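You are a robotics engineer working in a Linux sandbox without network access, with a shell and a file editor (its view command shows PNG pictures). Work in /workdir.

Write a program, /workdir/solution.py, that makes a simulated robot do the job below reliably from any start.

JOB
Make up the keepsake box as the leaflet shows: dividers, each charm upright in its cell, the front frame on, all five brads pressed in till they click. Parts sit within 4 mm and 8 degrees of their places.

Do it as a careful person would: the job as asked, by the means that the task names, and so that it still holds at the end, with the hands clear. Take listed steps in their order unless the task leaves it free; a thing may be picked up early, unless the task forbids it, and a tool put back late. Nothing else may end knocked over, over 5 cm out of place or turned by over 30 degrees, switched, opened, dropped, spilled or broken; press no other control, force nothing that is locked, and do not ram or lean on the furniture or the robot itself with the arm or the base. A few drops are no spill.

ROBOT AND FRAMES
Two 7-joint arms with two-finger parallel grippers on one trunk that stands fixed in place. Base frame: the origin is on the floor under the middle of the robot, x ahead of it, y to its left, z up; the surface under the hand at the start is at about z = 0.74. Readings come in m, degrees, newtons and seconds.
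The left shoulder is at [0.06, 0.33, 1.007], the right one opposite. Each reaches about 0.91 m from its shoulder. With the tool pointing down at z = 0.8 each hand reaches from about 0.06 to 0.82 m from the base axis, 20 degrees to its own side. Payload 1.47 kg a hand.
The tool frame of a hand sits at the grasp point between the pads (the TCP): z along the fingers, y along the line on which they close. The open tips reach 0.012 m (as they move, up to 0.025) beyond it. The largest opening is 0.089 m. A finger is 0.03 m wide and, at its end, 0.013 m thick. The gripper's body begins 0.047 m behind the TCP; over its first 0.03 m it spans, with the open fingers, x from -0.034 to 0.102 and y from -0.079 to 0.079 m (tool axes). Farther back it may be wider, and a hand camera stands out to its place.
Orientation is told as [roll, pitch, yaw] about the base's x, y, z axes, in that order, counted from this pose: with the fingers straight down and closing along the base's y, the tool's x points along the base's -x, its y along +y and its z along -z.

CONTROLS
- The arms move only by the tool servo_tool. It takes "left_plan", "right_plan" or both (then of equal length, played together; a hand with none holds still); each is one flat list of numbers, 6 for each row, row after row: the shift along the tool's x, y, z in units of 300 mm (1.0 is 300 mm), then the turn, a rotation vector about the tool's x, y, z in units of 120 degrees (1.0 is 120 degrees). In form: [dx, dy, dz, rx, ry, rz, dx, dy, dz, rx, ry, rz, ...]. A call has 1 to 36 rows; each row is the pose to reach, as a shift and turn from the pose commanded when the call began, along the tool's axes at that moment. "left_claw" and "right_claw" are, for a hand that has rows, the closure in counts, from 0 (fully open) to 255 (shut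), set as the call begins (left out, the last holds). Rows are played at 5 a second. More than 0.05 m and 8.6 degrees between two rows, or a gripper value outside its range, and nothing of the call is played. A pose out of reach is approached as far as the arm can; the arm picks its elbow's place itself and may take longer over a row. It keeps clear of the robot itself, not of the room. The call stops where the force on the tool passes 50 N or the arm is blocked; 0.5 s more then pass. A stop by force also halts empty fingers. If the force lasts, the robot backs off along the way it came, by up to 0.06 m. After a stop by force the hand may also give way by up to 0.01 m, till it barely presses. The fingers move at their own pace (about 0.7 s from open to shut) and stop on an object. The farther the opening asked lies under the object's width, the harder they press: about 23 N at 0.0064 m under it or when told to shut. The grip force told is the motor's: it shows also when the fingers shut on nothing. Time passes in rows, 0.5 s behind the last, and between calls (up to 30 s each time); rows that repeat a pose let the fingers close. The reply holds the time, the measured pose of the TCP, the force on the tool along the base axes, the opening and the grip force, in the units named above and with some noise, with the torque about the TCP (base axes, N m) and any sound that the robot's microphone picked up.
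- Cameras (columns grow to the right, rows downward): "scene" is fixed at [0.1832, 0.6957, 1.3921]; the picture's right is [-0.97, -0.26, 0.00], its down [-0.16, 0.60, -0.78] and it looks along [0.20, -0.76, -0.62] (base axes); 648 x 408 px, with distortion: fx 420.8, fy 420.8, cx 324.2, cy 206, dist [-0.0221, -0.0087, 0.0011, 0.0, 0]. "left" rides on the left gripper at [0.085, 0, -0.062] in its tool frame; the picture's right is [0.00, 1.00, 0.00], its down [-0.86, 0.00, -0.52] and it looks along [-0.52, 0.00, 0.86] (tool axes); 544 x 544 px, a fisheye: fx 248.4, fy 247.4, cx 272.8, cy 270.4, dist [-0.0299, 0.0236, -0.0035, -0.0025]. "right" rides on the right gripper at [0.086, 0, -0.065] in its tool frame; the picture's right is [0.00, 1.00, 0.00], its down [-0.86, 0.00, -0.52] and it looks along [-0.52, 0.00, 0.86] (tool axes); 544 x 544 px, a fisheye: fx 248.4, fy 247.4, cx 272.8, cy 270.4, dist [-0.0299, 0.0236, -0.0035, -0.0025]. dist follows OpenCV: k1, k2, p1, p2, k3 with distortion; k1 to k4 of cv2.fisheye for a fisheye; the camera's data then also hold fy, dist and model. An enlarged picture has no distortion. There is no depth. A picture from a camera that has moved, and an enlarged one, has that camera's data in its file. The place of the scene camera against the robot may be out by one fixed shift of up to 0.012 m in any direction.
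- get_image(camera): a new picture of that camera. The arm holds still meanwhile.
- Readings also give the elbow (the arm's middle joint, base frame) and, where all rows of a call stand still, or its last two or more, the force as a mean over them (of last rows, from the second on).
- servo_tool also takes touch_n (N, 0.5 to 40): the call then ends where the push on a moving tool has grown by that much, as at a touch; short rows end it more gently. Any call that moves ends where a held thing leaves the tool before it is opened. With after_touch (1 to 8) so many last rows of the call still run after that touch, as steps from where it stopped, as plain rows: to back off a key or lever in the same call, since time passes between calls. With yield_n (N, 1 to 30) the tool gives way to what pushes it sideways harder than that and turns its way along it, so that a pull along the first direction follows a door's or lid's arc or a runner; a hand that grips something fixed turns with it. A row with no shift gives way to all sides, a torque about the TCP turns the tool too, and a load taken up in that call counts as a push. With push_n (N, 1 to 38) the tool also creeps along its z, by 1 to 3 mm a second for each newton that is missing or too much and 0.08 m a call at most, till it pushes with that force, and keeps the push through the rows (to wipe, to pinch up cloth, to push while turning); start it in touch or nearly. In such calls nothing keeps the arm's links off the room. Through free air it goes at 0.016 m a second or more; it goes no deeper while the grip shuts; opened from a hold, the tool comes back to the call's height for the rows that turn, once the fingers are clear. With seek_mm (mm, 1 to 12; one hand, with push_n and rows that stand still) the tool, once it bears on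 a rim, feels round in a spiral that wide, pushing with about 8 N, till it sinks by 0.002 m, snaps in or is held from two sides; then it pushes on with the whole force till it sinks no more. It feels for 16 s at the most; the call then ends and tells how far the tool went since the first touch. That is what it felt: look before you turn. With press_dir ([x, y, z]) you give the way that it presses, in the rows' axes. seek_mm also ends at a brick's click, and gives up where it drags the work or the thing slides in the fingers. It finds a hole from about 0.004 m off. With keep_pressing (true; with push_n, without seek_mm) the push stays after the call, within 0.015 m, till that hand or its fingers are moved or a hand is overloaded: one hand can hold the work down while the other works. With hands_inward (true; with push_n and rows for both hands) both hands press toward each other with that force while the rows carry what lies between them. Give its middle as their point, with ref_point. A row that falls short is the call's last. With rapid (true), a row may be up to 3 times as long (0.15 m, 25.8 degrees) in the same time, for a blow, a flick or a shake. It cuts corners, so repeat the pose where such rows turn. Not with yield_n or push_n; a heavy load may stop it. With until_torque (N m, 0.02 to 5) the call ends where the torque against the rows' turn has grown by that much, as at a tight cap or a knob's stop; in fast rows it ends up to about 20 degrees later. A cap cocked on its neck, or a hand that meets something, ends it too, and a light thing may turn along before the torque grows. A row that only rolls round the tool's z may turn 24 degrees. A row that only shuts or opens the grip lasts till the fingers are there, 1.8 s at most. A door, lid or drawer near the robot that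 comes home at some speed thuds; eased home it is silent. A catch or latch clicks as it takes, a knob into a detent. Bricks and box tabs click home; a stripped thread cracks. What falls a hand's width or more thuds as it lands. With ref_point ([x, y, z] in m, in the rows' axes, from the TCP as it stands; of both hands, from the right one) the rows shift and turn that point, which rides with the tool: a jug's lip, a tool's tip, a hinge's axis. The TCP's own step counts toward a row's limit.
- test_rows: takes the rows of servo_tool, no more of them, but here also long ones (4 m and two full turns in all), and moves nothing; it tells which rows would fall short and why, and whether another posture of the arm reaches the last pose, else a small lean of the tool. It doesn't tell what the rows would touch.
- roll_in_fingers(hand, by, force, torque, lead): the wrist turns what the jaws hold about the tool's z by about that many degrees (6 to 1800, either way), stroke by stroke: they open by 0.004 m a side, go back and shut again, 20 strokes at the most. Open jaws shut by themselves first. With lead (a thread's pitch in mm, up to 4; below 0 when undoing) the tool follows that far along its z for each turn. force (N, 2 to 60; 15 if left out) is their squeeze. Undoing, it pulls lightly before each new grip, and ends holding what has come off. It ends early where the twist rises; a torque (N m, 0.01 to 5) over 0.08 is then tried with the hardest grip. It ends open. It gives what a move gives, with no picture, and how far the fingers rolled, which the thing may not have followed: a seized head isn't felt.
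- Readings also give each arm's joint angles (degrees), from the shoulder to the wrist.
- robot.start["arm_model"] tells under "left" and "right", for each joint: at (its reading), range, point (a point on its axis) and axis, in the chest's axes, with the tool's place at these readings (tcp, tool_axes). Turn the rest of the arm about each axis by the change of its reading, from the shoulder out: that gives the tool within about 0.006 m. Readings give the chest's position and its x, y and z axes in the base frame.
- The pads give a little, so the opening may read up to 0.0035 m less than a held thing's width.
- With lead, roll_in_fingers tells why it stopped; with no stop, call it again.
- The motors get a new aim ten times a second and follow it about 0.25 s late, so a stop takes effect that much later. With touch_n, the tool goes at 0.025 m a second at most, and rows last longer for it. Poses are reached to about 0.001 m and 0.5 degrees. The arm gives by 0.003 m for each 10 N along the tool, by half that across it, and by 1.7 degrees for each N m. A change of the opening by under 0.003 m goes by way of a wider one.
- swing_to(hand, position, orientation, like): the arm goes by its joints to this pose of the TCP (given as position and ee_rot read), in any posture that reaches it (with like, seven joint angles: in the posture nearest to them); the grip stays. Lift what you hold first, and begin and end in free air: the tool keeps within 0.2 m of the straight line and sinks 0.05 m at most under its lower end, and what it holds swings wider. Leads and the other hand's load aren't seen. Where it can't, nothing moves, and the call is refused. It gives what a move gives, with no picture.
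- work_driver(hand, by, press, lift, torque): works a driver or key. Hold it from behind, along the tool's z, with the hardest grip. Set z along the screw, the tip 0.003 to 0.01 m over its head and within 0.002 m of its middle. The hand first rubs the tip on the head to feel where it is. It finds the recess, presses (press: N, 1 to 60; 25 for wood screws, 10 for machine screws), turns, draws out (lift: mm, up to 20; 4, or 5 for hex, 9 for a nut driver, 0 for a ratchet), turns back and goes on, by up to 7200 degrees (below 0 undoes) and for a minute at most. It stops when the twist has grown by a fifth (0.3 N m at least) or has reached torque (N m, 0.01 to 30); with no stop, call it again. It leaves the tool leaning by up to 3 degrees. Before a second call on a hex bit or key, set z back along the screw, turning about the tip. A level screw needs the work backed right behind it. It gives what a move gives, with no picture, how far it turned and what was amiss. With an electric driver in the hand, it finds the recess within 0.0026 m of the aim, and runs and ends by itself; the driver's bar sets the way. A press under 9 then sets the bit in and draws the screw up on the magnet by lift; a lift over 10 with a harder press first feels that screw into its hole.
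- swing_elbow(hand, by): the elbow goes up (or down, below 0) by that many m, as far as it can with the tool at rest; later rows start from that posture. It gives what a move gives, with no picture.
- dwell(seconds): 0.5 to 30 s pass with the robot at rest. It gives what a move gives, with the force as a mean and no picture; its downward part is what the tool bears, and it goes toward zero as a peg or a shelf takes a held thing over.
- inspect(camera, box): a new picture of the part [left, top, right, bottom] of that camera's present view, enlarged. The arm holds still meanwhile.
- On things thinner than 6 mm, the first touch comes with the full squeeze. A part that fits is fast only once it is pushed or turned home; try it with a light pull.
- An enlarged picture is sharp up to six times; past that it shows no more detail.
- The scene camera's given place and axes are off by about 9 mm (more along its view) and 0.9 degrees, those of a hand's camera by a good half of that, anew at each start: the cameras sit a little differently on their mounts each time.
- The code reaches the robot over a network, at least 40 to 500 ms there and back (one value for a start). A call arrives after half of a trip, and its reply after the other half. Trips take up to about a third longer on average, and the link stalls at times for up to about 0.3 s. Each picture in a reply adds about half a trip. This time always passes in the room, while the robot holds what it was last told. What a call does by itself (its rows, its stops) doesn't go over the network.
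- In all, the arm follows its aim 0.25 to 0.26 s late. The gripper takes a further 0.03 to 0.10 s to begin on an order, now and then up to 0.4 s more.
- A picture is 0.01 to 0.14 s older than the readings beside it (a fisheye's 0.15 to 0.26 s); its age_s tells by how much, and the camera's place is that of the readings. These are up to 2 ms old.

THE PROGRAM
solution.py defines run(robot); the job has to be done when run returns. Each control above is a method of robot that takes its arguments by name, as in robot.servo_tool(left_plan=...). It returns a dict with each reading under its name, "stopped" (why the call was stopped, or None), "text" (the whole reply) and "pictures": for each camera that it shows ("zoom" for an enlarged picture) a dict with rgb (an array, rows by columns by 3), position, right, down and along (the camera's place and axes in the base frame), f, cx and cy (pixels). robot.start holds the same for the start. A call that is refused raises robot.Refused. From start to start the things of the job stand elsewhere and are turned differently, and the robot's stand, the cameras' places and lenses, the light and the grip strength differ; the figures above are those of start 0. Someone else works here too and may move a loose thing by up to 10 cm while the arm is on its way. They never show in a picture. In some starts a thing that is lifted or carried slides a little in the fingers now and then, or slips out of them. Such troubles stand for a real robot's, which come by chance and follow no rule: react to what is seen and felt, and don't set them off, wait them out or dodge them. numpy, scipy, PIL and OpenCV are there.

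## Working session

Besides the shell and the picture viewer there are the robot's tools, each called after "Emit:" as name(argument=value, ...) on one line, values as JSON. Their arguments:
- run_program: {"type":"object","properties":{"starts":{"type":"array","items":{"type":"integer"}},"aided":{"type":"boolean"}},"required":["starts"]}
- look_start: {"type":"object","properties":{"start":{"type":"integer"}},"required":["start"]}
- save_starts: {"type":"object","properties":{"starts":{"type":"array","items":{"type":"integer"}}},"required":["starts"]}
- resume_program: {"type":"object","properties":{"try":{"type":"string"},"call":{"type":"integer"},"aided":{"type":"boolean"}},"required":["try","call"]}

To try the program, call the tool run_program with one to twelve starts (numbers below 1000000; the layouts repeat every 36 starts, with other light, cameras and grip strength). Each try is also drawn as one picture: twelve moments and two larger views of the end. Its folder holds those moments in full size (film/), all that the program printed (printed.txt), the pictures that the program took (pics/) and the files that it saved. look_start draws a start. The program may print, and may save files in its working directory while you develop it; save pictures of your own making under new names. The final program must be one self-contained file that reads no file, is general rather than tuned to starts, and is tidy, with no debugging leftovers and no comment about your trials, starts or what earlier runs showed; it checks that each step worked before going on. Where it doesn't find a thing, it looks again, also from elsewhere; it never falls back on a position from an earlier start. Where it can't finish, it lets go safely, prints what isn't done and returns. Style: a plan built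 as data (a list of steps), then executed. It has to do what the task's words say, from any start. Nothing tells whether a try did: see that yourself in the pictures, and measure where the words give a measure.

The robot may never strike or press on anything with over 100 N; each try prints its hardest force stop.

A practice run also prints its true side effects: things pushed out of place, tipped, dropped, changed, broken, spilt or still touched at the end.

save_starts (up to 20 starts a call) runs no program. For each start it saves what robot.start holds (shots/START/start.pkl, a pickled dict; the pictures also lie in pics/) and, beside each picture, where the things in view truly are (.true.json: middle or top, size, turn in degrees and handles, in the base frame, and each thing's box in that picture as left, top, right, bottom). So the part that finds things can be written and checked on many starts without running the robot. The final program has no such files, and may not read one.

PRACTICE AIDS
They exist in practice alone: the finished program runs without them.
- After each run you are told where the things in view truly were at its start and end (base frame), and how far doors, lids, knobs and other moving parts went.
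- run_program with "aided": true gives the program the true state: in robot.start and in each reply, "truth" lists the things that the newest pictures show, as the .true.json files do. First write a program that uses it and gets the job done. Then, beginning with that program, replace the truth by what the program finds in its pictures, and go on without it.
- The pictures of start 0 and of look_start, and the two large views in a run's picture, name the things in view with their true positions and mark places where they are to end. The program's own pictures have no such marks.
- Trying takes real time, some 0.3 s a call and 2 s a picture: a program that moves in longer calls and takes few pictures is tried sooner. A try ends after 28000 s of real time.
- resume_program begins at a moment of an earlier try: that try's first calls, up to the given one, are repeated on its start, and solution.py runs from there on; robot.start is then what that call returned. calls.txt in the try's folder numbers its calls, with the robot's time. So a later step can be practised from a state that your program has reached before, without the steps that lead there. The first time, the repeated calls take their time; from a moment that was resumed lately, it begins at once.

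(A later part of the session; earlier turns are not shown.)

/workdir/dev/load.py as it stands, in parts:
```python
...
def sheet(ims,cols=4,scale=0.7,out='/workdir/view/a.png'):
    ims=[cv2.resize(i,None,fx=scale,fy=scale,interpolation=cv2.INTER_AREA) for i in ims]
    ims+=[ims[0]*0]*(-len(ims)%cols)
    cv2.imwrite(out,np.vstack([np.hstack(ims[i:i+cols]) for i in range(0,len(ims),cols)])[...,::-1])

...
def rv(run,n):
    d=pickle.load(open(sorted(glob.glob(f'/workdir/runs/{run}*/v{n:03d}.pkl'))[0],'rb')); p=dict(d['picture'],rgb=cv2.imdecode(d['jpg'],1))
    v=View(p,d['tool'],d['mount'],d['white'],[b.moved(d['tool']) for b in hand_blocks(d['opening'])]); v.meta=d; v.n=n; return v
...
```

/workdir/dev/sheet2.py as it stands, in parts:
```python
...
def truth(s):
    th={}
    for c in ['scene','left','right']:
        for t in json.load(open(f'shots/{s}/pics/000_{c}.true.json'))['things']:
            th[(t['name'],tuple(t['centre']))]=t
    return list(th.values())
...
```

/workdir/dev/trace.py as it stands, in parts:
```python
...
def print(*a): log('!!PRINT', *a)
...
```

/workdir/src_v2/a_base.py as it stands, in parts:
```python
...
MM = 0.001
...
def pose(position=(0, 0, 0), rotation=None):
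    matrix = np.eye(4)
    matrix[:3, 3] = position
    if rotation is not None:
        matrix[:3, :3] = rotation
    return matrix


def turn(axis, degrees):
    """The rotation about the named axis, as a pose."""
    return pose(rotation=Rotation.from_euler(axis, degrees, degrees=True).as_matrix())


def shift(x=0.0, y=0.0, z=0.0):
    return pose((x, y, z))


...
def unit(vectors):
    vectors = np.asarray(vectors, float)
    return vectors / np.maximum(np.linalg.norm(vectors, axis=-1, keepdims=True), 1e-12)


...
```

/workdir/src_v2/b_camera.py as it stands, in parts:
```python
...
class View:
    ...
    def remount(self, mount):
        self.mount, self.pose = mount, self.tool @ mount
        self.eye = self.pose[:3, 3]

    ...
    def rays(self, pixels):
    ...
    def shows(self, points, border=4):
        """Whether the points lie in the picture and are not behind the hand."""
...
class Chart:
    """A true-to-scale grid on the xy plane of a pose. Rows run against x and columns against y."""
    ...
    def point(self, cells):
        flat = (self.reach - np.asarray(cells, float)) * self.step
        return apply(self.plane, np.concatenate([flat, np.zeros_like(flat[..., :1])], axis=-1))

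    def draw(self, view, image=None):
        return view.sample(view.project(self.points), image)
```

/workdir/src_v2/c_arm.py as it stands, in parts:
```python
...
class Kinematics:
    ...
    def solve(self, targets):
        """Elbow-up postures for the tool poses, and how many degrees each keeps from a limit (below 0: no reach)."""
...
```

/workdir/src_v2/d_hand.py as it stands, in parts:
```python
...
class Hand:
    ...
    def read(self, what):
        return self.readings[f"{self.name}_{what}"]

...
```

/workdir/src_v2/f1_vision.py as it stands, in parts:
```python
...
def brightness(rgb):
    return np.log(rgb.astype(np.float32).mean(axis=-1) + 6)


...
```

```bash
cd /workdir; cat src/j_handling.py
```

```text
# ----------------------------------------------------------------------------------------------------------- handling

TOUCH = 4.0
MEETING = (-0.1, 0, 0.07)


def way_in(tool, width, obstacles):
    """The poses on the way down to a tool pose: the hover, and one from which the fingers slide in freely."""
    def room(way):
        sliding = [pose(way * distance) @ tool for distance in np.linspace(5, 30, 6) * MM]
        return clearance(sliding, finger_balls(width), obstacles, 2 * MM).min()

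    across = tool[:3, 1]
    near = pose(0.03 * max([unit(UP - across[2] * across), -tool[:3, 2]], key=room)) @ tool
    return raised(near, HOVER - near[2, 3] + tool[2, 3]), near


def draw_back(hand, hover, near):
    hand.play(hand.rows_to(near, 0.008) + hand.rows_to(hover, 0.015, near) + [hover])


def feel_along(hand, poses, pace=0.004):
    """Goes through the poses slowly, till it has felt a touch twice. Gives how far the tool is from the last one."""
    rows = [row for start, end in zip([hand.aim, *poses], poses) for row in hand.rows_to(end, pace, start)]
    if hand.play(rows + rows[-1:], touch_n=TOUCH)["stopped"]:
        nearest = np.argmin([gap(row, hand.aim)[0] for row in rows])
        hand.play(rows[nearest + 1:] + rows[-1:], touch_n=TOUCH)
    return gap(hand.tool, poses[-1])[0]


def press(hand, depth, force):
    """Presses straight down, by that depth at most."""
    hand.play(hand.rows_to(raised(hand.aim, -depth), 1 * MM), touch_n=force)


def downward(hand):
    return (hand.tool[:3, :3].T @ -UP).tolist()


def close_on(hand, part, tool, place, width):
    """Shuts the fingers, which were sent to that tool pose, on a part at that place. Gives whether they hold it."""
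    hand.grip(0)
    if abs(hand.opening - width) > min(3 * MM, width / 2):
        hand.grip(width + PICK_PLAY)
        return False
    held = inverse(hand.tool) @ place
    hand.load = Load(part, shift(y=inverse(tool)[1] @ place[:, 3] - held[1, 3]) @ held, width)
    return True


def pick(bench, part, move):
    """Takes the part up. Gives False, with the part left lying, if a last look shows it somewhere else."""
    hand, wider = move.hand, move.width + PICK_PLAY
    hover = way_in(move.pick, wider, bench.ground())[0]
    bench.send(hand, hover)
    hand.grip(wider, rows=1)
    view = hand.look_closely(part.shape.surroundings(part.place, 0.012))
    fit = fit_edges(part.kind, [view.behind(bench.ground(part))], part.place, (1.5, 1.5, 0.5), (0.7, 0.7, 2))
    if fit.agreement < LIKELY or gap(fit.place, part.place)[0] > 3 * MM:
        before = part.place
        bench.review(part)
        if part.place is None or not part.shape.sits(part.place, before):
            return False
        bench.send(hand, hover)
        fit = Fit(before, 1.0)
    tool, part.place = fit.place @ inverse(part.place) @ move.pick, fit.place
    hover, near = way_in(tool, wider, bench.ground())
    if feel_along(hand, [hover, near, tool], pace=0.005) > 2.5 * MM:
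        hand.glide(hover, 0.015)
        for neighbour in bench.others():
            if np.linalg.norm(neighbour.middle - part.middle) < 0.06 + neighbour.shape.radius and not neighbour.seated:
                bench.review(neighbour)
        raise Trouble(f"the fingers met something on their way to the {part.kind.name}")
    if not close_on(hand, part, tool, part.place, move.width):
        draw_back(hand, hover, near)
        bench.review(part)
        raise Trouble(f"the fingers did not close on the {part.kind.name}")
    part.lose()
    hand.glide(raised(hand.aim, HOVER), 0.008)
    return True


def measure_hold(hand, wide=None):
    """Looks at how the part sits in the fingers, in which it may have slid down and turned a little."""
    load, tool = hand.load, hand.tool
    before, pads = tool @ load.held, apply(tool, (0, 0, tip_reach(load.width) - 6 * MM))
    views = [hand.look_closely(load.part.shape.surroundings(before, 8 * MM))] + [wide] * (wide is not None)
    across = tool[:3, 1]
    down = unit(across[2] * across - UP)
    axes = np.column_stack([np.cross(across, down), across, down])

    def fit(slide, angle, shifts, turns):
        guess = pose(pads + slide * MM * down) @ nudge([0, 0, 0, *np.radians(angle) * across]) @ pose(-pads) @ before
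        return fit_edges(load.part.kind, views, guess, shifts, turns, axes=axes)

    def merit(option):
        moved = np.abs((apply(option.place @ inverse(before), pads) - pads) @ axes) / MM
        return option.agreement - moved @ (0.04, 0.04, 0.012) - 0.012 * gap(option.place, before)[1]

    options = [fit(0, 0, (1, 0.4, 0.7), (1, 2, 1))]
    if options[0].agreement < SURE:
        options += [fit(slide, angle, (1.5, 0.4, 3), (1, 4, 1)) for slide in (0, 4, 8) for angle in (0, -8, 8)]
    best = max(options, key=merit)
    if wide is None:
        best = fit_edges(load.part.kind, views, best.place, (2, 1, 2), (2, 6, 2), FINE, axes)
    if best.agreement > 0.45:
        load.held = inverse(tool) @ best.place


def hand_over(bench, move, goal):
    """Has the other hand take the held part over in the air. Gives the move that this hand is to go on with."""
    giver, taker = move.hand, bench.partner(move.hand)
    part = giver.load.part
    bench.send(giver, move.goal @ inverse(giver.load.held))
    measure_hold(giver, giver.look())
    place, bulk = giver.tool @ giver.load.held, hand_bulk(giver.tool, giver.opening)
    onward = choose_move([taker], part, part.shape.pinches, place, goal, bench.ground(), at_start=bulk)
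    if onward is None:
        raise Trouble(f"the {taker.name} hand cannot take the {part.kind.name} over")
    bench.move(taker, onward.pick @ shift(z=-HOVER))
    taker.grip(onward.width + 1.5 * PICK_PLAY, rows=1)
    view = taker.look_closely(part.shape.surroundings(place, 0.012)).behind(bulk)
    fit = fit_edges(part.kind, [view, giver.look().behind(taker.bulk())], place, 1.5, 2)
    seen = fit.place if fit.agreement > LIKELY else place
    tool = seen @ inverse(place) @ onward.pick
    taken = feel_along(taker, [tool @ shift(z=-0.03), tool]) < 2.5 * MM and close_on(taker, part, tool, seen, onward.width)
    leaving = giver if taken else taker
    leaving.load, bench.active = None, bench.partner(leaving)
    leaving.grip(leaving.opening + 1.5 * PICK_PLAY)
    leaving.glide(leaving.aim @ shift(z=-HOVER), 0.01)
    if not taken:
        raise Trouble(f"the {taker.name} hand did not get hold of the {part.kind.name}")
    return onward


def release_pose(load, goal, obstacles):
    """The tool pose that has the part at its goal, or as little above it as the fingers need."""
    lifts = np.arange(0, load.part.shape.drop + 2.1 * MM, 1 * MM)
    tools = np.array([raised(goal, lift) @ inverse(load.held) for lift in lifts])
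    room = np.minimum(clearance(tools, finger_balls(load.width, PUT_PLAY), obstacles, 0.2 * MM),
                      clearance(tools, body_balls(load.width + PUT_PLAY), obstacles) + 3 * MM)
    best = (room - lifts / 20).argmax()
    if room[best] < -2 * MM:
        raise Trouble(f"the fingers have no room to put the {load.part.kind.name} down")
    return tools[best]


def let_go(bench, hand, place):
    """Opens the fingers on a part that is at about that place, and draws them back."""
    load, hand.load = hand.load, None
    load.part.place = place
    hand.grip(load.width + PUT_PLAY)
    draw_back(hand, *way_in(hand.aim, load.width + PUT_PLAY, bench.ground()))


def line_up(bench, hand, seat):
    """Brings the held part over its seat, by a look at both. Gives the tool pose at which it is in."""
    load, shape = hand.load, hand.load.part.shape
    for found_anew in (False, True):
        bench.send(hand, raised(bench.box @ seat, HOVER) @ inverse(load.held))
        wide = hand.look()
        measure_hold(hand, None if shape.small else wide)
        if bench.box_in_place(wide, shape.blocks(hand.tool @ load.held)) or found_anew:
            return release_pose(load, bench.box @ seat, bench.ground())
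        bench.find_box(hand)


def wiggle(hand, reach):
    """Rubs the held part round in a spiral, lightly pressed down, so that it drops into a place it nearly fits."""
    middle = pose(apply(hand.aim @ hand.load.held, hand.load.part.shape.middle))
    rubs = [shift(*radius * np.array([np.cos(row), np.sin(row)])) @ turn("z", 0.7 * np.sin(0.7 * row))
            for row, radius in enumerate(np.linspace(0.4 * reach, reach, 18))]
    hand.play([middle @ rub @ inverse(middle) @ hand.aim for rub in rubs] + [hand.aim], push_n=3, press_dir=downward(hand))


def insert(bench, hand, seat):
    """Lowers the held part into its seat, feeling for the way in if it comes to bear too high."""
    part = hand.load.part
    for _ in range(3):
        tool = line_up(bench, hand, seat)
        feel_along(hand, [raised(tool, HOVER - 0.01), raised(tool, 0.026)], pace=0.005)
        hand.aim = between(hand.aim, hand.tool, 0.5)
        feel_along(hand, [raised(tool, min(0.023, hand.aim[2, 3] - tool[2, 3])), tool], pace=0.002)
        for reach in (1.6 * MM, 3.2 * MM, None):
            if part.clicked or hand.tool[2, 3] < tool[2, 3] + part.shape.slack:
                return
            if reach:
                wiggle(hand, reach)
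                feel_along(hand, [raised(hand.aim, min(0, tool[2, 3] - hand.aim[2, 3]))], pace=0.002)
        hand.glide(raised(tool, HOVER), 0.01)
        bench.find_box(hand)
    raise Trouble(f"the {part.kind.name} does not go into its place")


def set_down(bench, hand, place):
    """Puts the held part on the mat at that place."""
    load = hand.load
    bench.send(hand, raised(place, HOVER) @ inverse(load.held))
    measure_hold(hand)
    tool = release_pose(load, place, bench.ground())
    feel_along(hand, [raised(tool, HOVER - 0.01), tool])
    let_go(bench, hand, place)
    bench.review(load.part)


def set_fingertips(bench, part, point, way=np.zeros(3)):
    """Brings a hand's shut fingertips just over a point of the part, with room to go along the way. Gives the hand."""
    attitudes, obstacles = ATTITUDES[slant(ATTITUDES) < 30], bench.ground(part)
    asides = np.array([(0, 0), *itertools.product((-10, 0, 10), (-9, 9))]) * MM
    tools = np.array([pose(point) @ attitude @ shift(x, y, -tip_reach(0)) for attitude in attitudes for x, y in asides])
    costs = slant(tools) / 7 + 300 * np.tile(np.linalg.norm(asides, axis=1), len(attitudes))
    for moved in (pose(share * way) @ tools for share in np.linspace(0, 1, 2 + int(np.linalg.norm(way) / 0.03))):
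        room = np.minimum(clearance(moved, finger_balls(0), obstacles, 3 * MM),
                          clearance(moved, body_balls(0), obstacles, 5 * MM) - 2 * MM)
        costs = np.where(room > 0.5 * MM, costs - 400 * room, np.inf)
    options = []
    for hand, index in itertools.product(bench.hands, np.argsort(costs)[:60]):
        joints, margin = hand.arm.solve([raised(tools[index], HOVER), tools[index], pose(way) @ tools[index]])
        if np.isfinite(costs[index]) and margin.min() > 3:
            effort = np.abs(joints[0] - hand.joints).max() + (hand is not bench.active)
            options.append((costs[index] + effort, hand, tools[index]))
    if not options:
        raise Trouble(f"the fingertips cannot be set on the {part.kind.name}")
    _, hand, tool = min(options, key=lambda option: option[0])
    bench.send(hand, raised(tool, HOVER))
    hand.grip(0)
    feel_along(hand, [raised(tool, 0.007)], pace=0.005)
    return hand


def press_home(bench, part):
    """Presses on a brad's head with the shut fingertips till it clicks."""
    hand = set_fingertips(bench, part, apply(part.place, (0, 0, 10 * MM)))
    above = hand.aim
    for force in (8, 16, 26):
        press(hand, 0.014, force)
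        hand.glide(above)
        if part.clicked:
            break
    hand.glide(raised(above, HOVER), 0.015)


def drag(bench, part):
    """Draws a part that cannot be gripped where it lies toward free room, with the shut fingertips pressed on it.

    It ends early where the fingertips slide off."""
    outline = apply(part.place, part.shape.outline)
    top = outline[outline[:, 2] > outline[:, 2].max() - 0.7 * MM].mean(axis=0)
    way = choose_drag(bench.hands, part, bench.ground(part))
    part.holds, part.drags = [], [*part.drags, way]
    hand = set_fingertips(bench, part, top, way)
    part.lose()
    press(hand, 0.012, 1.5)
    height, strokes = hand.tool[2, 3], int(np.ceil(np.linalg.norm(way) / 0.015))
    for _ in range(strokes):
        hand.play(hand.rows_to(pose(1.15 * way / strokes) @ hand.aim, 0.003), push_n=2.5, press_dir=downward(hand))
        if abs(hand.tool[2, 3] - height) > 4 * MM:
            break
    part.last_seen = hand.tool[:3, 3]
    hand.glide(raised(hand.aim, HOVER), 0.01)


def free_hands(bench):
    """After a mishap: lifts the hands off the table, and puts down what they still hold."""
    for hand in bench.hands:
        load = hand.load
        if load is not None and hand.opening < load.width / 2:
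            load.part.last_seen, hand.load = hand.tool[:3, 3], None
            hand.grip(load.width, rows=1)
        if bench.home is not None:
            lifts = np.arange(0, 0.1, 0.01)
            room = clearance([raised(hand.aim, lift) for lift in lifts], hand.balls(), bench.airspace(), 0.01)
            if room[0] < 0.005:
                hand.glide(raised(hand.aim, lifts[room.argmax()]), 0.01)
    for hand in bench.hands:
        if hand.load is not None:
            put_aside(bench, hand)


def put_aside(bench, hand):
    """Sets the held part down on a free spot, turned as little as may be, or else as it hangs in the hand."""
    load, part = hand.load, hand.load.part
    now = hand.tool @ load.held
    places = [stage @ spin for stage in bench.stages(part) for spin in part.shape.spins]
    places.sort(key=lambda place: slant(place @ inverse(load.held)) + gap(place, now)[1] / 10)
    places += [part.shape.resting(turn("z", yaw) @ pose(rotation=now[:3, :3]), spot + lift * UP)
               for lift in (0, 0.01) for spot in bench.free_spots(part) for yaw in (0, 90, -90, 180)]
    for place in places:
        tool = place @ inverse(load.held)
        if slant(tool) < 68 and (hand.arm.solve([tool, raised(tool, HOVER)])[1] > 3).all():
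            try:
                release_pose(load, place, bench.ground())
            except Trouble:
                continue
            return set_down(bench, hand, place)
    feel_along(hand, [raised(hand.aim, -0.2)])
    let_go(bench, hand, hand.tool @ load.held)
    bench.review(part)
```

```bash
cd /workdir; cat src/k_job.py; cat dev/load.py dev/trace.py dev/chaos.py dev/chain.py
```

```text
# ------------------------------------------------------------------------------------------------------------ the job

@dataclass(eq=False)
class Step:
    """One step of the plan: what it is called, what does it and, for a part, its kind and its pose in the box."""
    name: str
    action: callable
    kind: Kind = None
    seat: np.ndarray = None


def find_the_box(bench, step):
    if bench.box is None:
        bench.sight_box()
    for hand in reversed(bench.hands):
        bench.calibrate(hand)


def find_the_parts(bench, step):
    bench.search(bench.parts)


def part_for(bench, step):
    """The part that this step has begun with, or else the handiest spare one of its kind."""
    spare = [part for part in bench.parts if part.kind is step.kind and part.step in (None, step)]
    part = min(spare, key=lambda part: (part.step is None, part.place is None, part.place is None or (
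        round(lean(part.place) / 45), np.linalg.norm(part.middle - apply(bench.box, step.seat[:3, 3])))))
    part.step = step
    return part


def is_home(bench, part, views):
    """Whether the part is in its seat, by these views or else by a closer look, which also tells where it is."""
    goal, ground = bench.box @ part.step.seat, bench.ground(part)
    fit = refine(part.kind, [view.behind(ground) for view in views], goal, ground) if views else Fit(goal, 0.0)
    part.place = fit.place if fit.agreement > LIKELY else goal
    if fit.agreement <= LIKELY or not part.shape.sits(fit.place, goal):
        bench.review(part)
    if part is bench.frame and part.place is not None:
        under = part.place @ inverse(part.step.seat)
        distance, angle = gap(under, bench.box)
        if distance < 0.015 and angle < 10 and part.shape.sits(part.place, bench.level(under) @ part.step.seat):
            bench.move_box(under)
            goal = bench.box @ part.step.seat
    part.seated = part.place is not None and part.shape.sits(part.place, goal)
    if part.seated:
        part.place = goal
    return part.seated


def next_move(bench, part, goal):
    """The next carry that brings the part nearer to its goal, or None."""
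    shape, obstacles = part.shape, bench.ground(part)
    habits = [0.3 * (hand is not bench.active) for hand in bench.hands]
    moves = [choose_move(bench.hands, part, shape.pinches, part.place, goal, obstacles, partial(bench.stages, part), habits)]
    if moves[0] is None or moves[0].cost > 9:
        moves.append(choose_passing(bench.hands, part, goal, obstacles, apply(bench.home, MEETING)))
    return min(filter(None, moves), key=lambda move: move.cost, default=None)


def carry(bench, part):
    """Takes the part into its seat, or one stage nearer to it. Gives whether it has come to its seat."""
    bench.search([part])
    if part.place is None:
        raise Trouble(f"the {part.kind.name} is nowhere to be seen")
    goal = bench.box @ part.step.seat
    if part.shape.sits(part.place, goal) and not part.stuck:
        return True
    move = next_move(bench, part, goal)
    if move is None or part.holds.count((move.pinch, move.tilt)) > 1:
        before = part.place
        bench.review(part)
        if part.place is not None and part.shape.sits(part.place, before):
            drag(bench, part)
        return False
    part.holds.append((move.pinch, move.tilt))
    if not pick(bench, part, move):
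        return False
    part.stuck = False
    if move.passes:
        move = hand_over(bench, move, goal)
    if not move.final:
        set_down(bench, move.hand, move.goal)
        return False
    seat = inverse(bench.box) @ move.goal
    insert(bench, move.hand, seat)
    if part.kind.clicks and not part.clicked:
        press(move.hand, 0.006, 14)
    let_go(bench, move.hand, bench.box @ seat)
    return True


def install(bench, step):
    part = part_for(bench, step)
    for hand in bench.hands:
        hand.sounds = part.sounds
    if not any(carry(bench, part) for _ in range(4)):
        raise Trouble(f"the {part.kind.name} has not come to its place")
    hand, views = bench.active, []
    if part is not bench.frame and not bench.box_in_place(hand.look(), []):
        bench.find_box(hand)
    elif part.shape.small:
        views.append(hand.look_closely(part.shape.surroundings(part.place, 0.01)))
    if not is_home(bench, part, views):
        raise Trouble(f"the {part.kind.name} does not sit right")
    if part.kind.clicks and not part.clicked:
        press_home(bench, part)
        part.stuck = not part.clicked
        if part.stuck:
            raise Trouble(f"the {part.kind.name} has not clicked")


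def look_over(bench, step):
    """Checks all that has been put in; what is amiss goes back on the list."""
    views = []
    for _ in range(2):
        hand = bench.view_from(apply(bench.box, (0, 0, BOX_TOP)), 0.25, [view.tool for view in views])
        views.append(hand.look_closely(apply(bench.box, BOX_HOLES * (1.25, 1.25, 1))))
    if not bench.box_in_place(views[-1], []):
        bench.find_box(hand)
        raise Trouble("the box has been moved")
    amiss = [part for part in bench.parts if part.seated and not is_home(bench, part, views)]
    if amiss:
        bench.done -= {part.step for part in amiss}
        raise Trouble("out of place: " + ", ".join(part.kind.name for part in amiss))


def clear_the_hands(bench, step):
    for hand in sorted(bench.hands, key=lambda hand: hand is not bench.active):
        bench.park(hand)


def in_box(x, y, z, yaw=0):
    return shift(x, y, z) @ turn("z", yaw)


PLAN = [
    Step("find the box", find_the_box),
    Step("find the parts", find_the_parts),
    *(Step(f"{name} long divider", install, LONG_DIVIDER, in_box(side * CELL_PITCH[0] / 2, 0, BOX_FLOOR))
      for name, side in (("far", 1), ("near", -1))),
    *(Step(f"{name} short divider", install, SHORT_DIVIDER, in_box(0, side * CELL_PITCH[1] / 2, BOX_FLOOR))
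      for name, side in (("left", 1), ("right", -1))),
    *(Step(kind.name, install, kind, in_box(*CELL_PITCH * (1 - index // 3, 1 - index % 3), BOX_FLOOR))
      for index, kind in enumerate(CHARMS)),
    Step("check the dividers and charms", look_over),
    Step("front frame", install, FRONT_FRAME, in_box(0, 0, FRAME_SEAT)),
    Step("flower brad", install, FLOWER_BRAD, in_box(*HOLES[0], BRAD_SEAT, yaw=30)),
    *(Step(f"{name} brad", install, BRASS_BRAD, in_box(*hole, BRAD_SEAT))
      for name, hole in zip(("far left", "far right", "near left", "near right"), HOLES[1:])),
    Step("check the whole box", look_over),
    Step("clear the hands", clear_the_hands),
]
TRIES = 10


def run(robot):
    bench = Bench(robot)
    tries = dict.fromkeys(PLAN, 0)
    while (step := next((step for step in PLAN if step not in bench.done), None)) and tries[step] < TRIES:
        tries[step] += 1
        try:
            step.action(bench, step)
            bench.done.add(step)
        except Trouble as trouble:
            print(f"{step.name}: {trouble}")
            for _ in range(3):
                try:
                    free_hands(bench)
                    break
                except Trouble as further:
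                    print(f"{step.name}: {further}")
    if step:
        print("Not done: " + ", ".join(step.name for step in PLAN if step not in bench.done))
import os; os.environ['OMP_NUM_THREADS']='1'
import glob,pickle,time,sys,json
exec(compile(''.join(open(f).read() for f in sorted(glob.glob('/workdir/src/[a-y]*_*.py'))),'ALL','exec'))
sys.path.insert(0,'/workdir/dev')
from sheet2 import truth,org
np.set_printoptions(precision=4,suppress=True,linewidth=170)
class Fake: pass
def rawview(path,mount=None,white=None):
    d=pickle.load(open(path,'rb')); p=d['picture']
    if mount is None: mount=inverse(d['tool'])@pose(p['position'],Rotation.from_matrix(np.array([p['right'],p['down'],p['along']]).T).as_matrix())@d['mount']
    v=View(p,d['tool'],mount,np.full(3,200.) if white is None else white,[b.moved(d['tool']) for b in hand_blocks(d['opening'])]); v.meta=d
    return v
def loadview(path):
    d,n=os.path.split(path); h='left' if n.startswith(('left','frame','strip','short','leaf')) else 'right'
    cal=pickle.load(open(f'{d}/{h}_calB.pk','rb'))
    return rawview(path,cal['mount'],cal.get('white'))
DATA=sorted(glob.glob('/workdir/runs/01[12]_start*'),key=lambda d:int(d.split('start')[-1]))
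def num(d): return int(d.split('start')[-1])
def truebox(s): o=org(truth(s)); return shift(0.438+o[0],0.005+o[1],0.749)
CH=['blue snowflake','yellow balloon','green bird','pink cat','red heart','cream birdcage','teal key','purple flower','orange camera']
def tpose(t,shape):
    R=turn('z',t['yaw']+90+(90 if shape is SHORT else 0))
    return pose(t['centre'])@R@pose(-shape.middle-(np.array([0,0,1*MM]) if len(shape.trimmings) else 0))
def overlay(kind,view,place,tag='',colour=(0,255,0)):
    im=view.rgb.copy()
    if place is not None:
        p,a,o,c=edge_marks(kind,view,place,1*MM)
        for q,oo,cc in zip(view.project(p),o,c):
            cv2.circle(im,tuple(np.round(q*8).astype(int).tolist()),9,colour if abs(oo)<0.5*MM and cc>.25 else (255,0,255),-1,cv2.LINE_AA,3)
    im=im[::-1,::-1].copy(); cv2.putText(im,tag,(4,26),0,0.9,(255,0,0),2); return im
def sheet(ims,cols=4,scale=0.7,out='/workdir/view/a.png'):
    ims=[cv2.resize(i,None,fx=scale,fy=scale,interpolation=cv2.INTER_AREA) for i in ims]
    ims+=[ims[0]*0]*(-len(ims)%cols)
    cv2.imwrite(out,np.vstack([np.hstack(ims[i:i+cols]) for i in range(0,len(ims),cols)])[...,::-1])

def groundof(s): return furniture(truebox(s))+BOX.blocks(truebox(s))

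def rv(run,n):
    d=pickle.load(open(sorted(glob.glob(f'/workdir/runs/{run}*/v{n:03d}.pkl'))[0],'rb')); p=dict(d['picture'],rgb=cv2.imdecode(d['jpg'],1))
    v=View(p,d['tool'],d['mount'],d['white'],[b.moved(d['tool']) for b in hand_blocks(d['opening'])]); v.meta=d; v.n=n; return v
def benchof(v):
    b=Bench.__new__(Bench); b.parts=[Part(k,p,seated=s) for k,p,s in zip(KIT,v.meta['parts'],v.meta['seated'])]; b.box,b.home=v.meta['box'],v.meta['home']; b.frame=b.parts[0]; return b
def rel(v,p):
    e=inverse(v.meta['box'])@p; return '(%.1f %.1f %.1f h%.1f l%.1f)'%(*(e[:3,3]*1000),heading(e),lean(e))
def fullbench(run,n):
    """a bench with arms, as at view n"""
    v=rv(run,n); st=pickle.load(open(sorted(glob.glob(f'/workdir/runs/{run}*/s0000.pkl'))[0],'rb')); r=Fake(); r.start=st['start']
    b=Bench(r); b.box,b.home=v.meta['box'],v.meta['home']; b.active=b.hands[v.meta['hand']=='right']
    for p,pl,s in zip(b.parts,v.meta['parts'],v.meta['seated']): p.place,p.seated=pl,s
    return v,b


# ---- dev overlay: logging
import pickle, time, builtins, functools, traceback
np.set_printoptions(precision=4, suppress=True, linewidth=200)
_log = open('log.txt', 'w', buffering=1); _S = dict(depth=0, n=0, calls=0, bench=None)
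def log(*a):
    b = _S['bench']; t = b.hands[0].readings['time'] if b else 0
    builtins.print(f"{t:6.1f} c{_S['calls']:<4d}" + ' ' * _S['depth'], *a, file=_log)
def print(*a): log('!!PRINT', *a)
def rel(p):
    b = _S['bench']
    if p is None: return 'None'
    e = inverse(b.box) @ p if b.box is not None else p
    return '(%.1f %.1f %.1f h%.1f l%.1f)' % (*(e[:3, 3] * 1000), heading(e), lean(e))
def wrap(f, before=None, after=None):
    @functools.wraps(f)
    def g(*a, **k):
        if before: log(f.__name__, before(*a, **k))
        _S['depth'] += 1; t0 = time.process_time()
        try: r = f(*a, **k)
        finally: _S['depth'] -= 1
        if after: log('=' + f.__name__, after(r, *a, **k), 'cpu %.1f' % (time.process_time() - t0))
        return r
    return g
_call = Hand.call
def call(self, control, **k):
    r = _call(self, control, **k); _S['calls'] += 1
    extra = [l for l in r['text'].split('\n') if l.startswith(('heard', 'the '))]
    if r['stopped'] or extra or 'touch_n' in k or 'push_n' in k:
        log('  >', self.name[0], control, {x: k[x] for x in k if x in ('touch_n', 'push_n', 'seek_mm')}, 'tool', rel(self.tool @ TOOL_DOWN), 'w %.1f' % (self.opening * 1000), 'F', self.read('ft_force'), (r['stopped'] or '').replace('the force on the tool changed by as much as was asked','TOUCH').split(';')[0][11:90], extra)
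    return r
Hand.call = call
_view_of = Hand.view_of
def view_of(self, picture):
    v = _view_of(self, picture)
    if picture is not self.lens:
        _S['n'] += 1; v.n = _S['n']; b = _S['bench']
        p = {k: x for k, x in picture.items() if k != 'rgb'}
        pickle.dump(dict(picture=p, jpg=cv2.imencode('.png', v.rgb)[1], tool=v.tool, mount=v.mount, white=v.white, opening=self.opening, hand=self.name, box=b.box, home=b.home,
                         load=self.load and (b.parts.index(self.load.part), self.load.held, self.load.width), parts=[q.place for q in b.parts], seated=[q.seated for q in b.parts]), open('v%03d.pkl' % v.n, 'wb'))
    return v
Hand.view_of = view_of
_init = Bench.__init__
def init(self, robot):
    st = _S.get('resume')
    if st:
        class R: pass
        r = R(); r.start = st['start']; _init(self, r); self.hands[0].readings.update({k: v for k, v in robot.start.items() if k != 'pictures'})
        self.box, self.home, self.done = st['box'], st['home'], {PLAN[i] for i in st['done']}
        self.active = None if st['active'] is None else self.hands[st['active']]
        for h, d in zip(self.hands, st['hands']): h.__dict__.update(d); h.robot = robot
        for p, d in zip(self.parts, st['parts']): p.__dict__.update(d); p.step = d['step'] and PLAN[d['step']]
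        _S['calls'], _S['n'], _S['start'] = st['calls'], st['n'], st['start']
    else:
        _init(self, robot)
        _S['start'] = dict(robot.start, pictures={k: dict(p, rgb=np.zeros((p['rgb'].shape[0], p['rgb'].shape[1], 3), np.uint8)) for k, p in robot.start['pictures'].items() if k != 'scene'})
        for p in _S['start']['pictures'].values(): p['rgb'] = np.broadcast_to(np.zeros((1, 1, 1), np.uint8), p['rgb'].shape)[:, :, :1].copy()
    _S['bench'] = self
Bench.__init__ = init
Bench.calibrate = wrap(Bench.calibrate, None, lambda r, s, h: f'{h.name} box {s.box[:3,3]} {heading(s.box):.2f} mount {h.mount[:3,3]*1000} white {h.white}')
Bench.fit = wrap(Bench.fit, None, lambda r, s, p, vs, *a: f'{p.kind.name} v{[v.n for v in vs]} q {r.agreement:.2f} {rel(r.place)}')
Bench.sweep = wrap(Bench.sweep, lambda s, h, p, m, keen: f'{h.name} {rel(pose(p))} keen {keen} v{_S["n"]+1}', lambda r, *a: [p.kind.name for p in r])
Bench.move_box = wrap(Bench.move_box, lambda s, b: rel(b))
Bench.find_box = wrap(Bench.find_box, lambda *a: '')
Bench.box_in_place = wrap(Bench.box_in_place, None, lambda r, s, v, b: f'v{v.n} {r}')
_cand = candidate
def candidate(kind, *a):
    r = _cand(kind, *a)
    if r[0] > 0.17: log('cand', kind.name, '%.2f' % r[0], rel(pose(r[1])))
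    return r
spot_box = wrap(spot_box, None, lambda r, *a: '%.2f' % r[1])
fit_holes = wrap(fit_holes, None, lambda r, v, f, *a, **k: f'{len(f)} {rel(r[0])} mis {r[1]*1000:.2f}')
fit_mount = wrap(fit_mount, None, lambda r, s, *a, **k: f'{[len(f) for _, f in s]} mis {r[2]*1000:.2f}')
next_move = wrap(next_move, None, lambda m, *a: m and f'{m.hand.name} cost {m.cost:.1f}{" PASS" * m.passes} w {m.width*1000:.0f} slant {slant(m.pick):.0f}->{slant(m.goal@inverse(m.held)):.0f} final {m.final} goal {rel(m.goal)} tip {apply(inverse(m.held),[0,0,tip_reach(m.width)])*1000}')
pick = wrap(pick, lambda b, p, m: f'{p.kind.name} {rel(p.place)}', lambda r, b, p, m: f'{r} w {m.hand.opening*1000:.1f}')
_fe = fit_edges
def fit_edges(*a, **k):
    r = _fe(*a, **k); _S['last'] = r
    import sys
    if sys._getframe(1).f_code.co_name in ('pick', 'hand_over'): log('hoverfit v%d q %.2f' % (_S['n'], r.agreement), rel(r.place))
    if sys._getframe(1).f_code.co_name == 'fit' and 'axes' in k: _S.setdefault('qs', []).append(float(round(r.agreement, 2)))
    return r
_mh = measure_hold
def measure_hold(hand, *a):
    h0 = hand.load.held; _S['qs'] = []; _mh(hand, *a); m = hand.load.part.shape.middle
    log('hold v%s' % _S['n'], 'q', _S['qs'], 'moved', ((apply(hand.load.held, m) - apply(h0, m)) * 1000).round(1), Rotation.from_matrix(hand.load.held[:3, :3] @ h0[:3, :3].T).as_rotvec(degrees=True).round(1))
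release_pose = wrap(release_pose, None, lambda r, l, g, o: 'tool ' + rel(r @ TOOL_DOWN) + ' lift %.0f' % (((r @ l.held)[2, 3] - g[2, 3]) * 1000))
_rf = refine
def refine(*a):
    import sys
    r = _rf(*a)
    if sys._getframe(1).f_code.co_name == 'is_home': log('homefit', a[0].name, 'v%d q %.2f' % (_S['n'], r.agreement), rel(r.place))
    return r
for _n in ('set_down', 'press_home', 'free_hands', 'put_aside', 'let_go', 'hand_over', 'drag'): globals()[_n] = wrap(globals()[_n], lambda *a: '')
def _dump(b, s):
    st = dict(start=_S['start'], box=b.box, home=b.home, active=b.active and b.hands.index(b.active), done=[PLAN.index(x) for x in b.done],
              hands=[dict(mount=h.mount, white=h.white, aim=h.aim, claw=h.claw) for h in b.hands], calls=_S['calls'], n=_S['n'],
              parts=[dict(place=p.place, last_seen=p.last_seen, step=p.step and PLAN.index(p.step), seated=p.seated, stuck=p.stuck, sounds=p.sounds) for p in b.parts])
    pickle.dump(st, open('s%04d.pkl' % _S['calls'], 'wb'))
    return '#### ' + s.name
for _s in PLAN: _s.action = wrap(_s.action, _dump)
_run = run
def run(robot):
    try: _run(robot)
    except BaseException: log('!!CRASH', traceback.format_exc()); raise
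    log('!!END cpu %.0f pictures %d done %d/%d' % (time.process_time(), _S['n'], len(_S['bench'].done), len(PLAN)))

# ---- dev overlay: practice drops
CHAOS = dict(p={}, seed=0, when=(1.5, 9), most=1)
_play, _close = Hand.play, close_on
def close_on(hand, part, *a):
    r = _close(hand, part, *a)
    if 'rng' not in _S: _S['rng'] = np.random.default_rng([CHAOS['seed'], int(abs(_S['start']['left_position'][0]) * 1e4), int(abs(_S['start']['right_position'][1]) * 1e4)]); _S['drops'] = {}
    p = max([v for k, v in CHAOS['p'].items() if k in part.kind.name] + [0])
    _S['due'] = None
    if r and _S['drops'].get(id(part), 0) < CHAOS['most'] and _S['rng'].random() < p: _S['due'] = hand.readings['time'] + _S['rng'].uniform(*CHAOS['when'])
    return r
def play(self, poses, **k):
    due = _S.get('due')
    if due and self.load is not None and not k and self.readings['time'] + 0.2 * len(poses) + 0.5 > due:
        n = int(np.clip((due - self.readings['time']) / 0.2, 0, len(poses) - 1)); load = self.load; _S['due'] = None
        _S['drops'][id(load.part)] = _S['drops'].get(id(load.part), 0) + 1
        if n: _play(self, poses[:n])
        log('!!DROP', load.part.kind.name, rel(self.tool @ load.held))
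        self.load = None; self.set_opening(load.width + 0.012); _play(self, (poses[n:] + poses[-1:] * 2)[:2]); self.set_opening(0); self.load = load
        return _play(self, [self.aim] * 3)
    return _play(self, poses, **k)
Hand.play = play
def chain(b,p,goal,tag=''):
    """plans the carries from where the part lies to its goal, with the routes"""
    out=[]; t0=time.process_time()
    for _ in range(4):
        m=next_move(b,p,goal)
        if m is None:
            w=choose_drag(b.hands,p,b.ground(p)); out.append('DRAG %s'%(w[:2]*1000).round()); break
        p.holds.append((m.pinch,m.tilt)); h=m.hand; r=''
        try:
            hover=way_in(m.pick,m.width+PICK_PLAY,b.ground())[0]
            balls=np.concatenate([f(w) for w in (0.033,) for f in (finger_balls,body_balls)])
            home=raised(b.box,0.11)@turn('z',90 if h.name=='right' else -90)@TOOL_DOWN
            way_round(h.arm,home,hover,balls,b.airspace())
            pl=p.place; p.place=None
            balls=np.concatenate([finger_balls(m.width),body_balls(m.width),p.shape.balls(m.held)])
            way_round(h.arm,raised(m.pick,HOVER),raised(m.goal,0 if m.passes else HOVER)@inverse(m.held),balls,b.airspace())
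        except Trouble as e: r=' NOROUTE'
        out.append('%s w%.0f %.0f>%.0f c%.1f%s%s'%(h.name[0],m.width*1000,slant(m.pick),slant(m.goal@inverse(m.held)),m.cost,' PASS'*m.passes,r))
        p.place=m.goal
        if m.final or m.passes: break
    print(tag,' | '.join(out),'%.0fs'%(time.process_time()-t0),flush=True)
```

```bash
cd /workdir; cat dev/sheet2.py | head -40; python3 - <<'E'
exec(open('/workdir/dev/load.py').read())
for s in (0,1,8):
    t=truth(s)
    for k in t if isinstance(t,list) else t.values():
        if 'leaf' in k['name'] or 'mat' in k['name']: print(s,k)
E
grep -n "sweep\|spot_box" runs/018_start0/log.txt | head -20
```

```text
import pickle,numpy as np,cv2,sys,json
sys.path.insert(0,'dev')
from lib0 import *
def truth(s):
    th={}
    for c in ['scene','left','right']:
        for t in json.load(open(f'shots/{s}/pics/000_{c}.true.json'))['things']:
            th[(t['name'],tuple(t['centre']))]=t
    return list(th.values())
def org(T):
    ld=[t for t in T if t['name']=='long divider']
    return np.array([max(t['centre'][0] for t in ld)-0.299,ld[0]['centre'][1]+0.23,0])
def ortho(p,x0,x1,y0,y1,z,res):
    xs=np.arange(x1,x0,-res); ys=np.arange(y1,y0,-res)
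    X,Y=np.meshgrid(xs,ys,indexing='ij')
    uv=proj(p,np.stack([X.ravel(),Y.ravel(),np.full(X.size,z)],1)).reshape(*X.shape,2).astype(np.float32)
    return cv2.remap(p['rgb'],uv[...,0],uv[...,1],cv2.INTER_CUBIC)
if __name__=='__main__':
    ims=[]
    for s in range(36):
        d=pickle.load(open(f'shots/{s}/start.pkl','rb')); o=org(truth(s))
        im=ortho(d['pictures']['left'],o[0]+0.19,o[0]+0.43,o[1]+0.04,o[1]+0.46,0.765,0.0013).copy()
        cv2.putText(im,str(s),(5,25),0,0.8,(255,0,0),2)
        ims.append(im[:184,:322])
    S=np.vstack([np.hstack(ims[i:i+5]+[ims[0]*0]*(5-len(ims[i:i+5]))) for i in range(0,36,5)])
    cv2.imwrite('view/a.png',S[...,::-1])
2:   1.1 c2     =spot_box 3.60 cpu 1.1
3:   9.7 c7      =spot_box 3.60 cpu 2.0
9:  40.4 c22     =spot_box 3.02 cpu 1.1
16:  62.1 c34    sweep left (-90.1 320.0 0.0 h0.0 l0.0) keen False v12
29:  62.1 c41    =sweep ['flower brad', 'brass brad', 'brass brad', 'brass brad'] cpu 8.0
34: 103.3 c67    sweep left (-90.0 100.0 0.0 h0.0 l0.0) keen False v27
48: 103.3 c74    =sweep ['brass brad'] cpu 16.3
50: 130.3 c82    sweep left (-90.0 -140.0 0.0 h0.0 l0.0) keen False v36
62: 130.3 c88    =sweep [] cpu 10.0
63: 143.9 c90    sweep left (-89.9 -380.0 0.0 h0.0 l0.0) keen False v42
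72: 143.9 c95    =sweep ['cat charm'] cpu 8.1
74: 164.7 c103   sweep left (160.1 -380.0 0.0 h0.0 l0.0) keen False v49
79: 164.7 c106   =sweep ['heart charm'] cpu 1.0
207: 427.9 c256   sweep right (57.7 -440.2 0.0 h0.3 l0.0) keen False v89
210: 427.9 c258   =sweep ['bird charm'] cpu 1.4
238: 488.5 c293   sweep right (-158.4 -375.2 0.0 h0.3 l0.0) keen False v99
241: 488.5 c295   =sweep ['cat charm'] cpu 3.9
322: 740.2 c401   sweep right (23.4 -265.5 0.0 h0.1 l0.0) keen False v127
325: 740.2 c403   =sweep ['key charm'] cpu 1.2
336: 776.2 c420   sweep right (28.2 -159.7 0.0 h0.1 l0.0) keen False v132
```

```bash
cd /workdir; python3 - <<'E'
exec(open('/workdir/dev/load.py').read())
print([k['name'] for k in truth(0)])
ims=[]
for run in ('018_start0','018_start27'):
    for n in (1,2,7):
        v=rv(run,n); ims.append(v.rgb[::-1,::-1].copy())
sheet(ims,3,1.0)
E
```

```text
['long divider', 'long divider', 'short divider', 'short divider', 'blue snowflake mount', 'yellow balloon mount', 'green bird mount', 'pink cat mount', 'red heart mount', 'cream birdcage mount', 'teal key mount', 'purple flower mount', 'orange camera mount', 'front frame', 'brass brad', 'brass brad']
```

View /workdir/view/a.png

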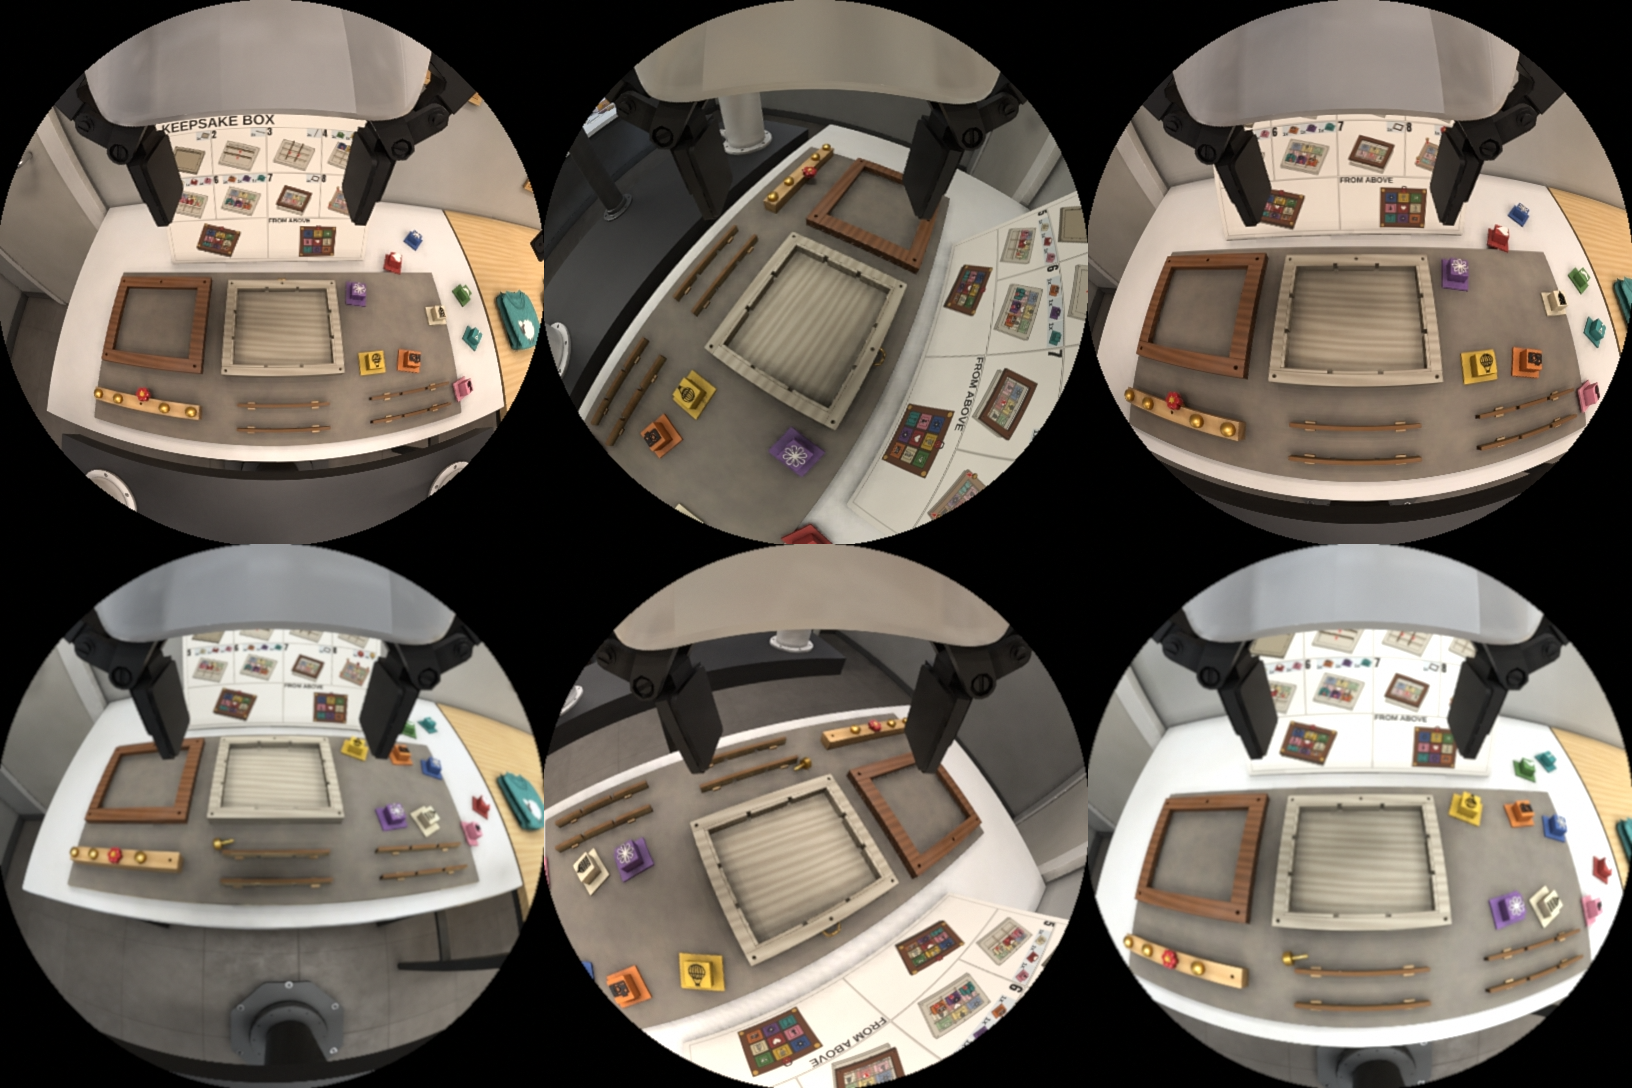

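View /workdir/start0/pics/000_scene.png

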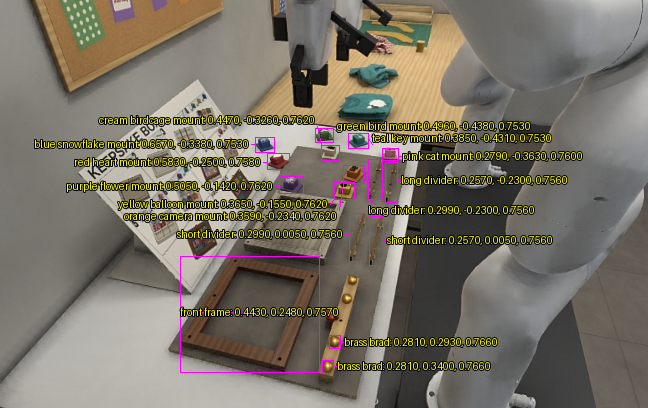

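```bash
cd /workdir; cat > /tmp/leaf.py <<'E'
exec(open('/workdir/dev/load.py').read())
def square(view, plane, reach=(0.03,0.06)):
    chart = Chart(plane, np.array(reach)+0.06, 1*MM)
    image = chart.draw(view, brightness(view.rgb)); seen=view.shows(chart.points)
    image=np.where(seen,image,np.median(image[seen]))
    score = cv2.blur(image,(100,90))-cv2.blur(image,(78,68))
    score=score[60:-60,60:-60]
    c=np.array(np.unravel_index(score.argmax(),score.shape))+60
    return chart.point(c),score.max(),chart.draw(view)
ims=[]
for run in ('018_start0','018_start27','018_start35','018_start14','018_start2','018_start4'):
    late={}
    for n in range(12,120):
        try: v=rv(run,n)
        except: continue
        late[v.meta['hand']]=v
        if len(late)==2: break
    home=v.meta['home']; rays=[]
    for n in (1,2,7):
        v=rv(run,n); v.remount(late[v.meta['hand']].mount)
        plane=home@shift(0.147,0.02,-0.009)@turn('y',28)@shift(0,-0.102,0.05)@turn('y',-90)
        p,s,im=square(v,plane); rays.append((v.eye,unit(p-v.eye),s))
    A=sum(np.eye(3)-np.outer(d,d) for e,d,s in rays[1:]); bb=sum((np.eye(3)-np.outer(d,d))@e for e,d,s in rays[1:]); P=np.linalg.solve(A,bb)
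    print(run,(P-home[:3,3])*1000,[round(float(s),2) for *_,s in rays],[round(np.linalg.norm(np.cross(P-e,d))*1000,1) for e,d,s in rays])
    ch=Chart(pose(P,plane[:3,:3])@shift(0,0.1,0),(0.08,0.25),0.001); im=ch.draw(v).astype(np.uint8).copy()
    for k in range(0,500,20): cv2.line(im,(k+10,78),(k+10,82),(255,0,0))
    for k in range(0,161,10): cv2.line(im,(348,k),(352,k),(255,0,0))
    ims.append(im)
sheet(ims,2,1.6)
E
python3 /tmp/leaf.py
```

```text
018_start0 [171.7953 -74.6668  32.4257] [0.34, 0.35, 0.33] [np.float64(0.8), np.float64(0.2), np.float64(0.2)]
018_start27 [ 173.8995 -121.2947   30.8295] [0.3, 0.32, 0.28] [np.float64(2.0), np.float64(0.4), np.float64(0.4)]
018_start35 [188.3663 -51.2969   9.4901] [0.35, 0.35, 0.36] [np.float64(2.7), np.float64(0.3), np.float64(0.3)]
018_start14 [165.7789 -75.      26.3179] [0.32, 0.34, 0.36] [np.float64(1.4), np.float64(0.0), np.float64(0.0)]
018_start2 [ 170.9257 -102.3264   32.1416] [0.28, 0.36, 0.31] [np.float64(1.6), np.float64(0.2), np.float64(0.2)]
018_start4 [165.7811 -86.1545  31.8819] [0.08, 0.35, 0.33] [np.float64(1.3), np.float64(0.3), np.float64(0.3)]
```

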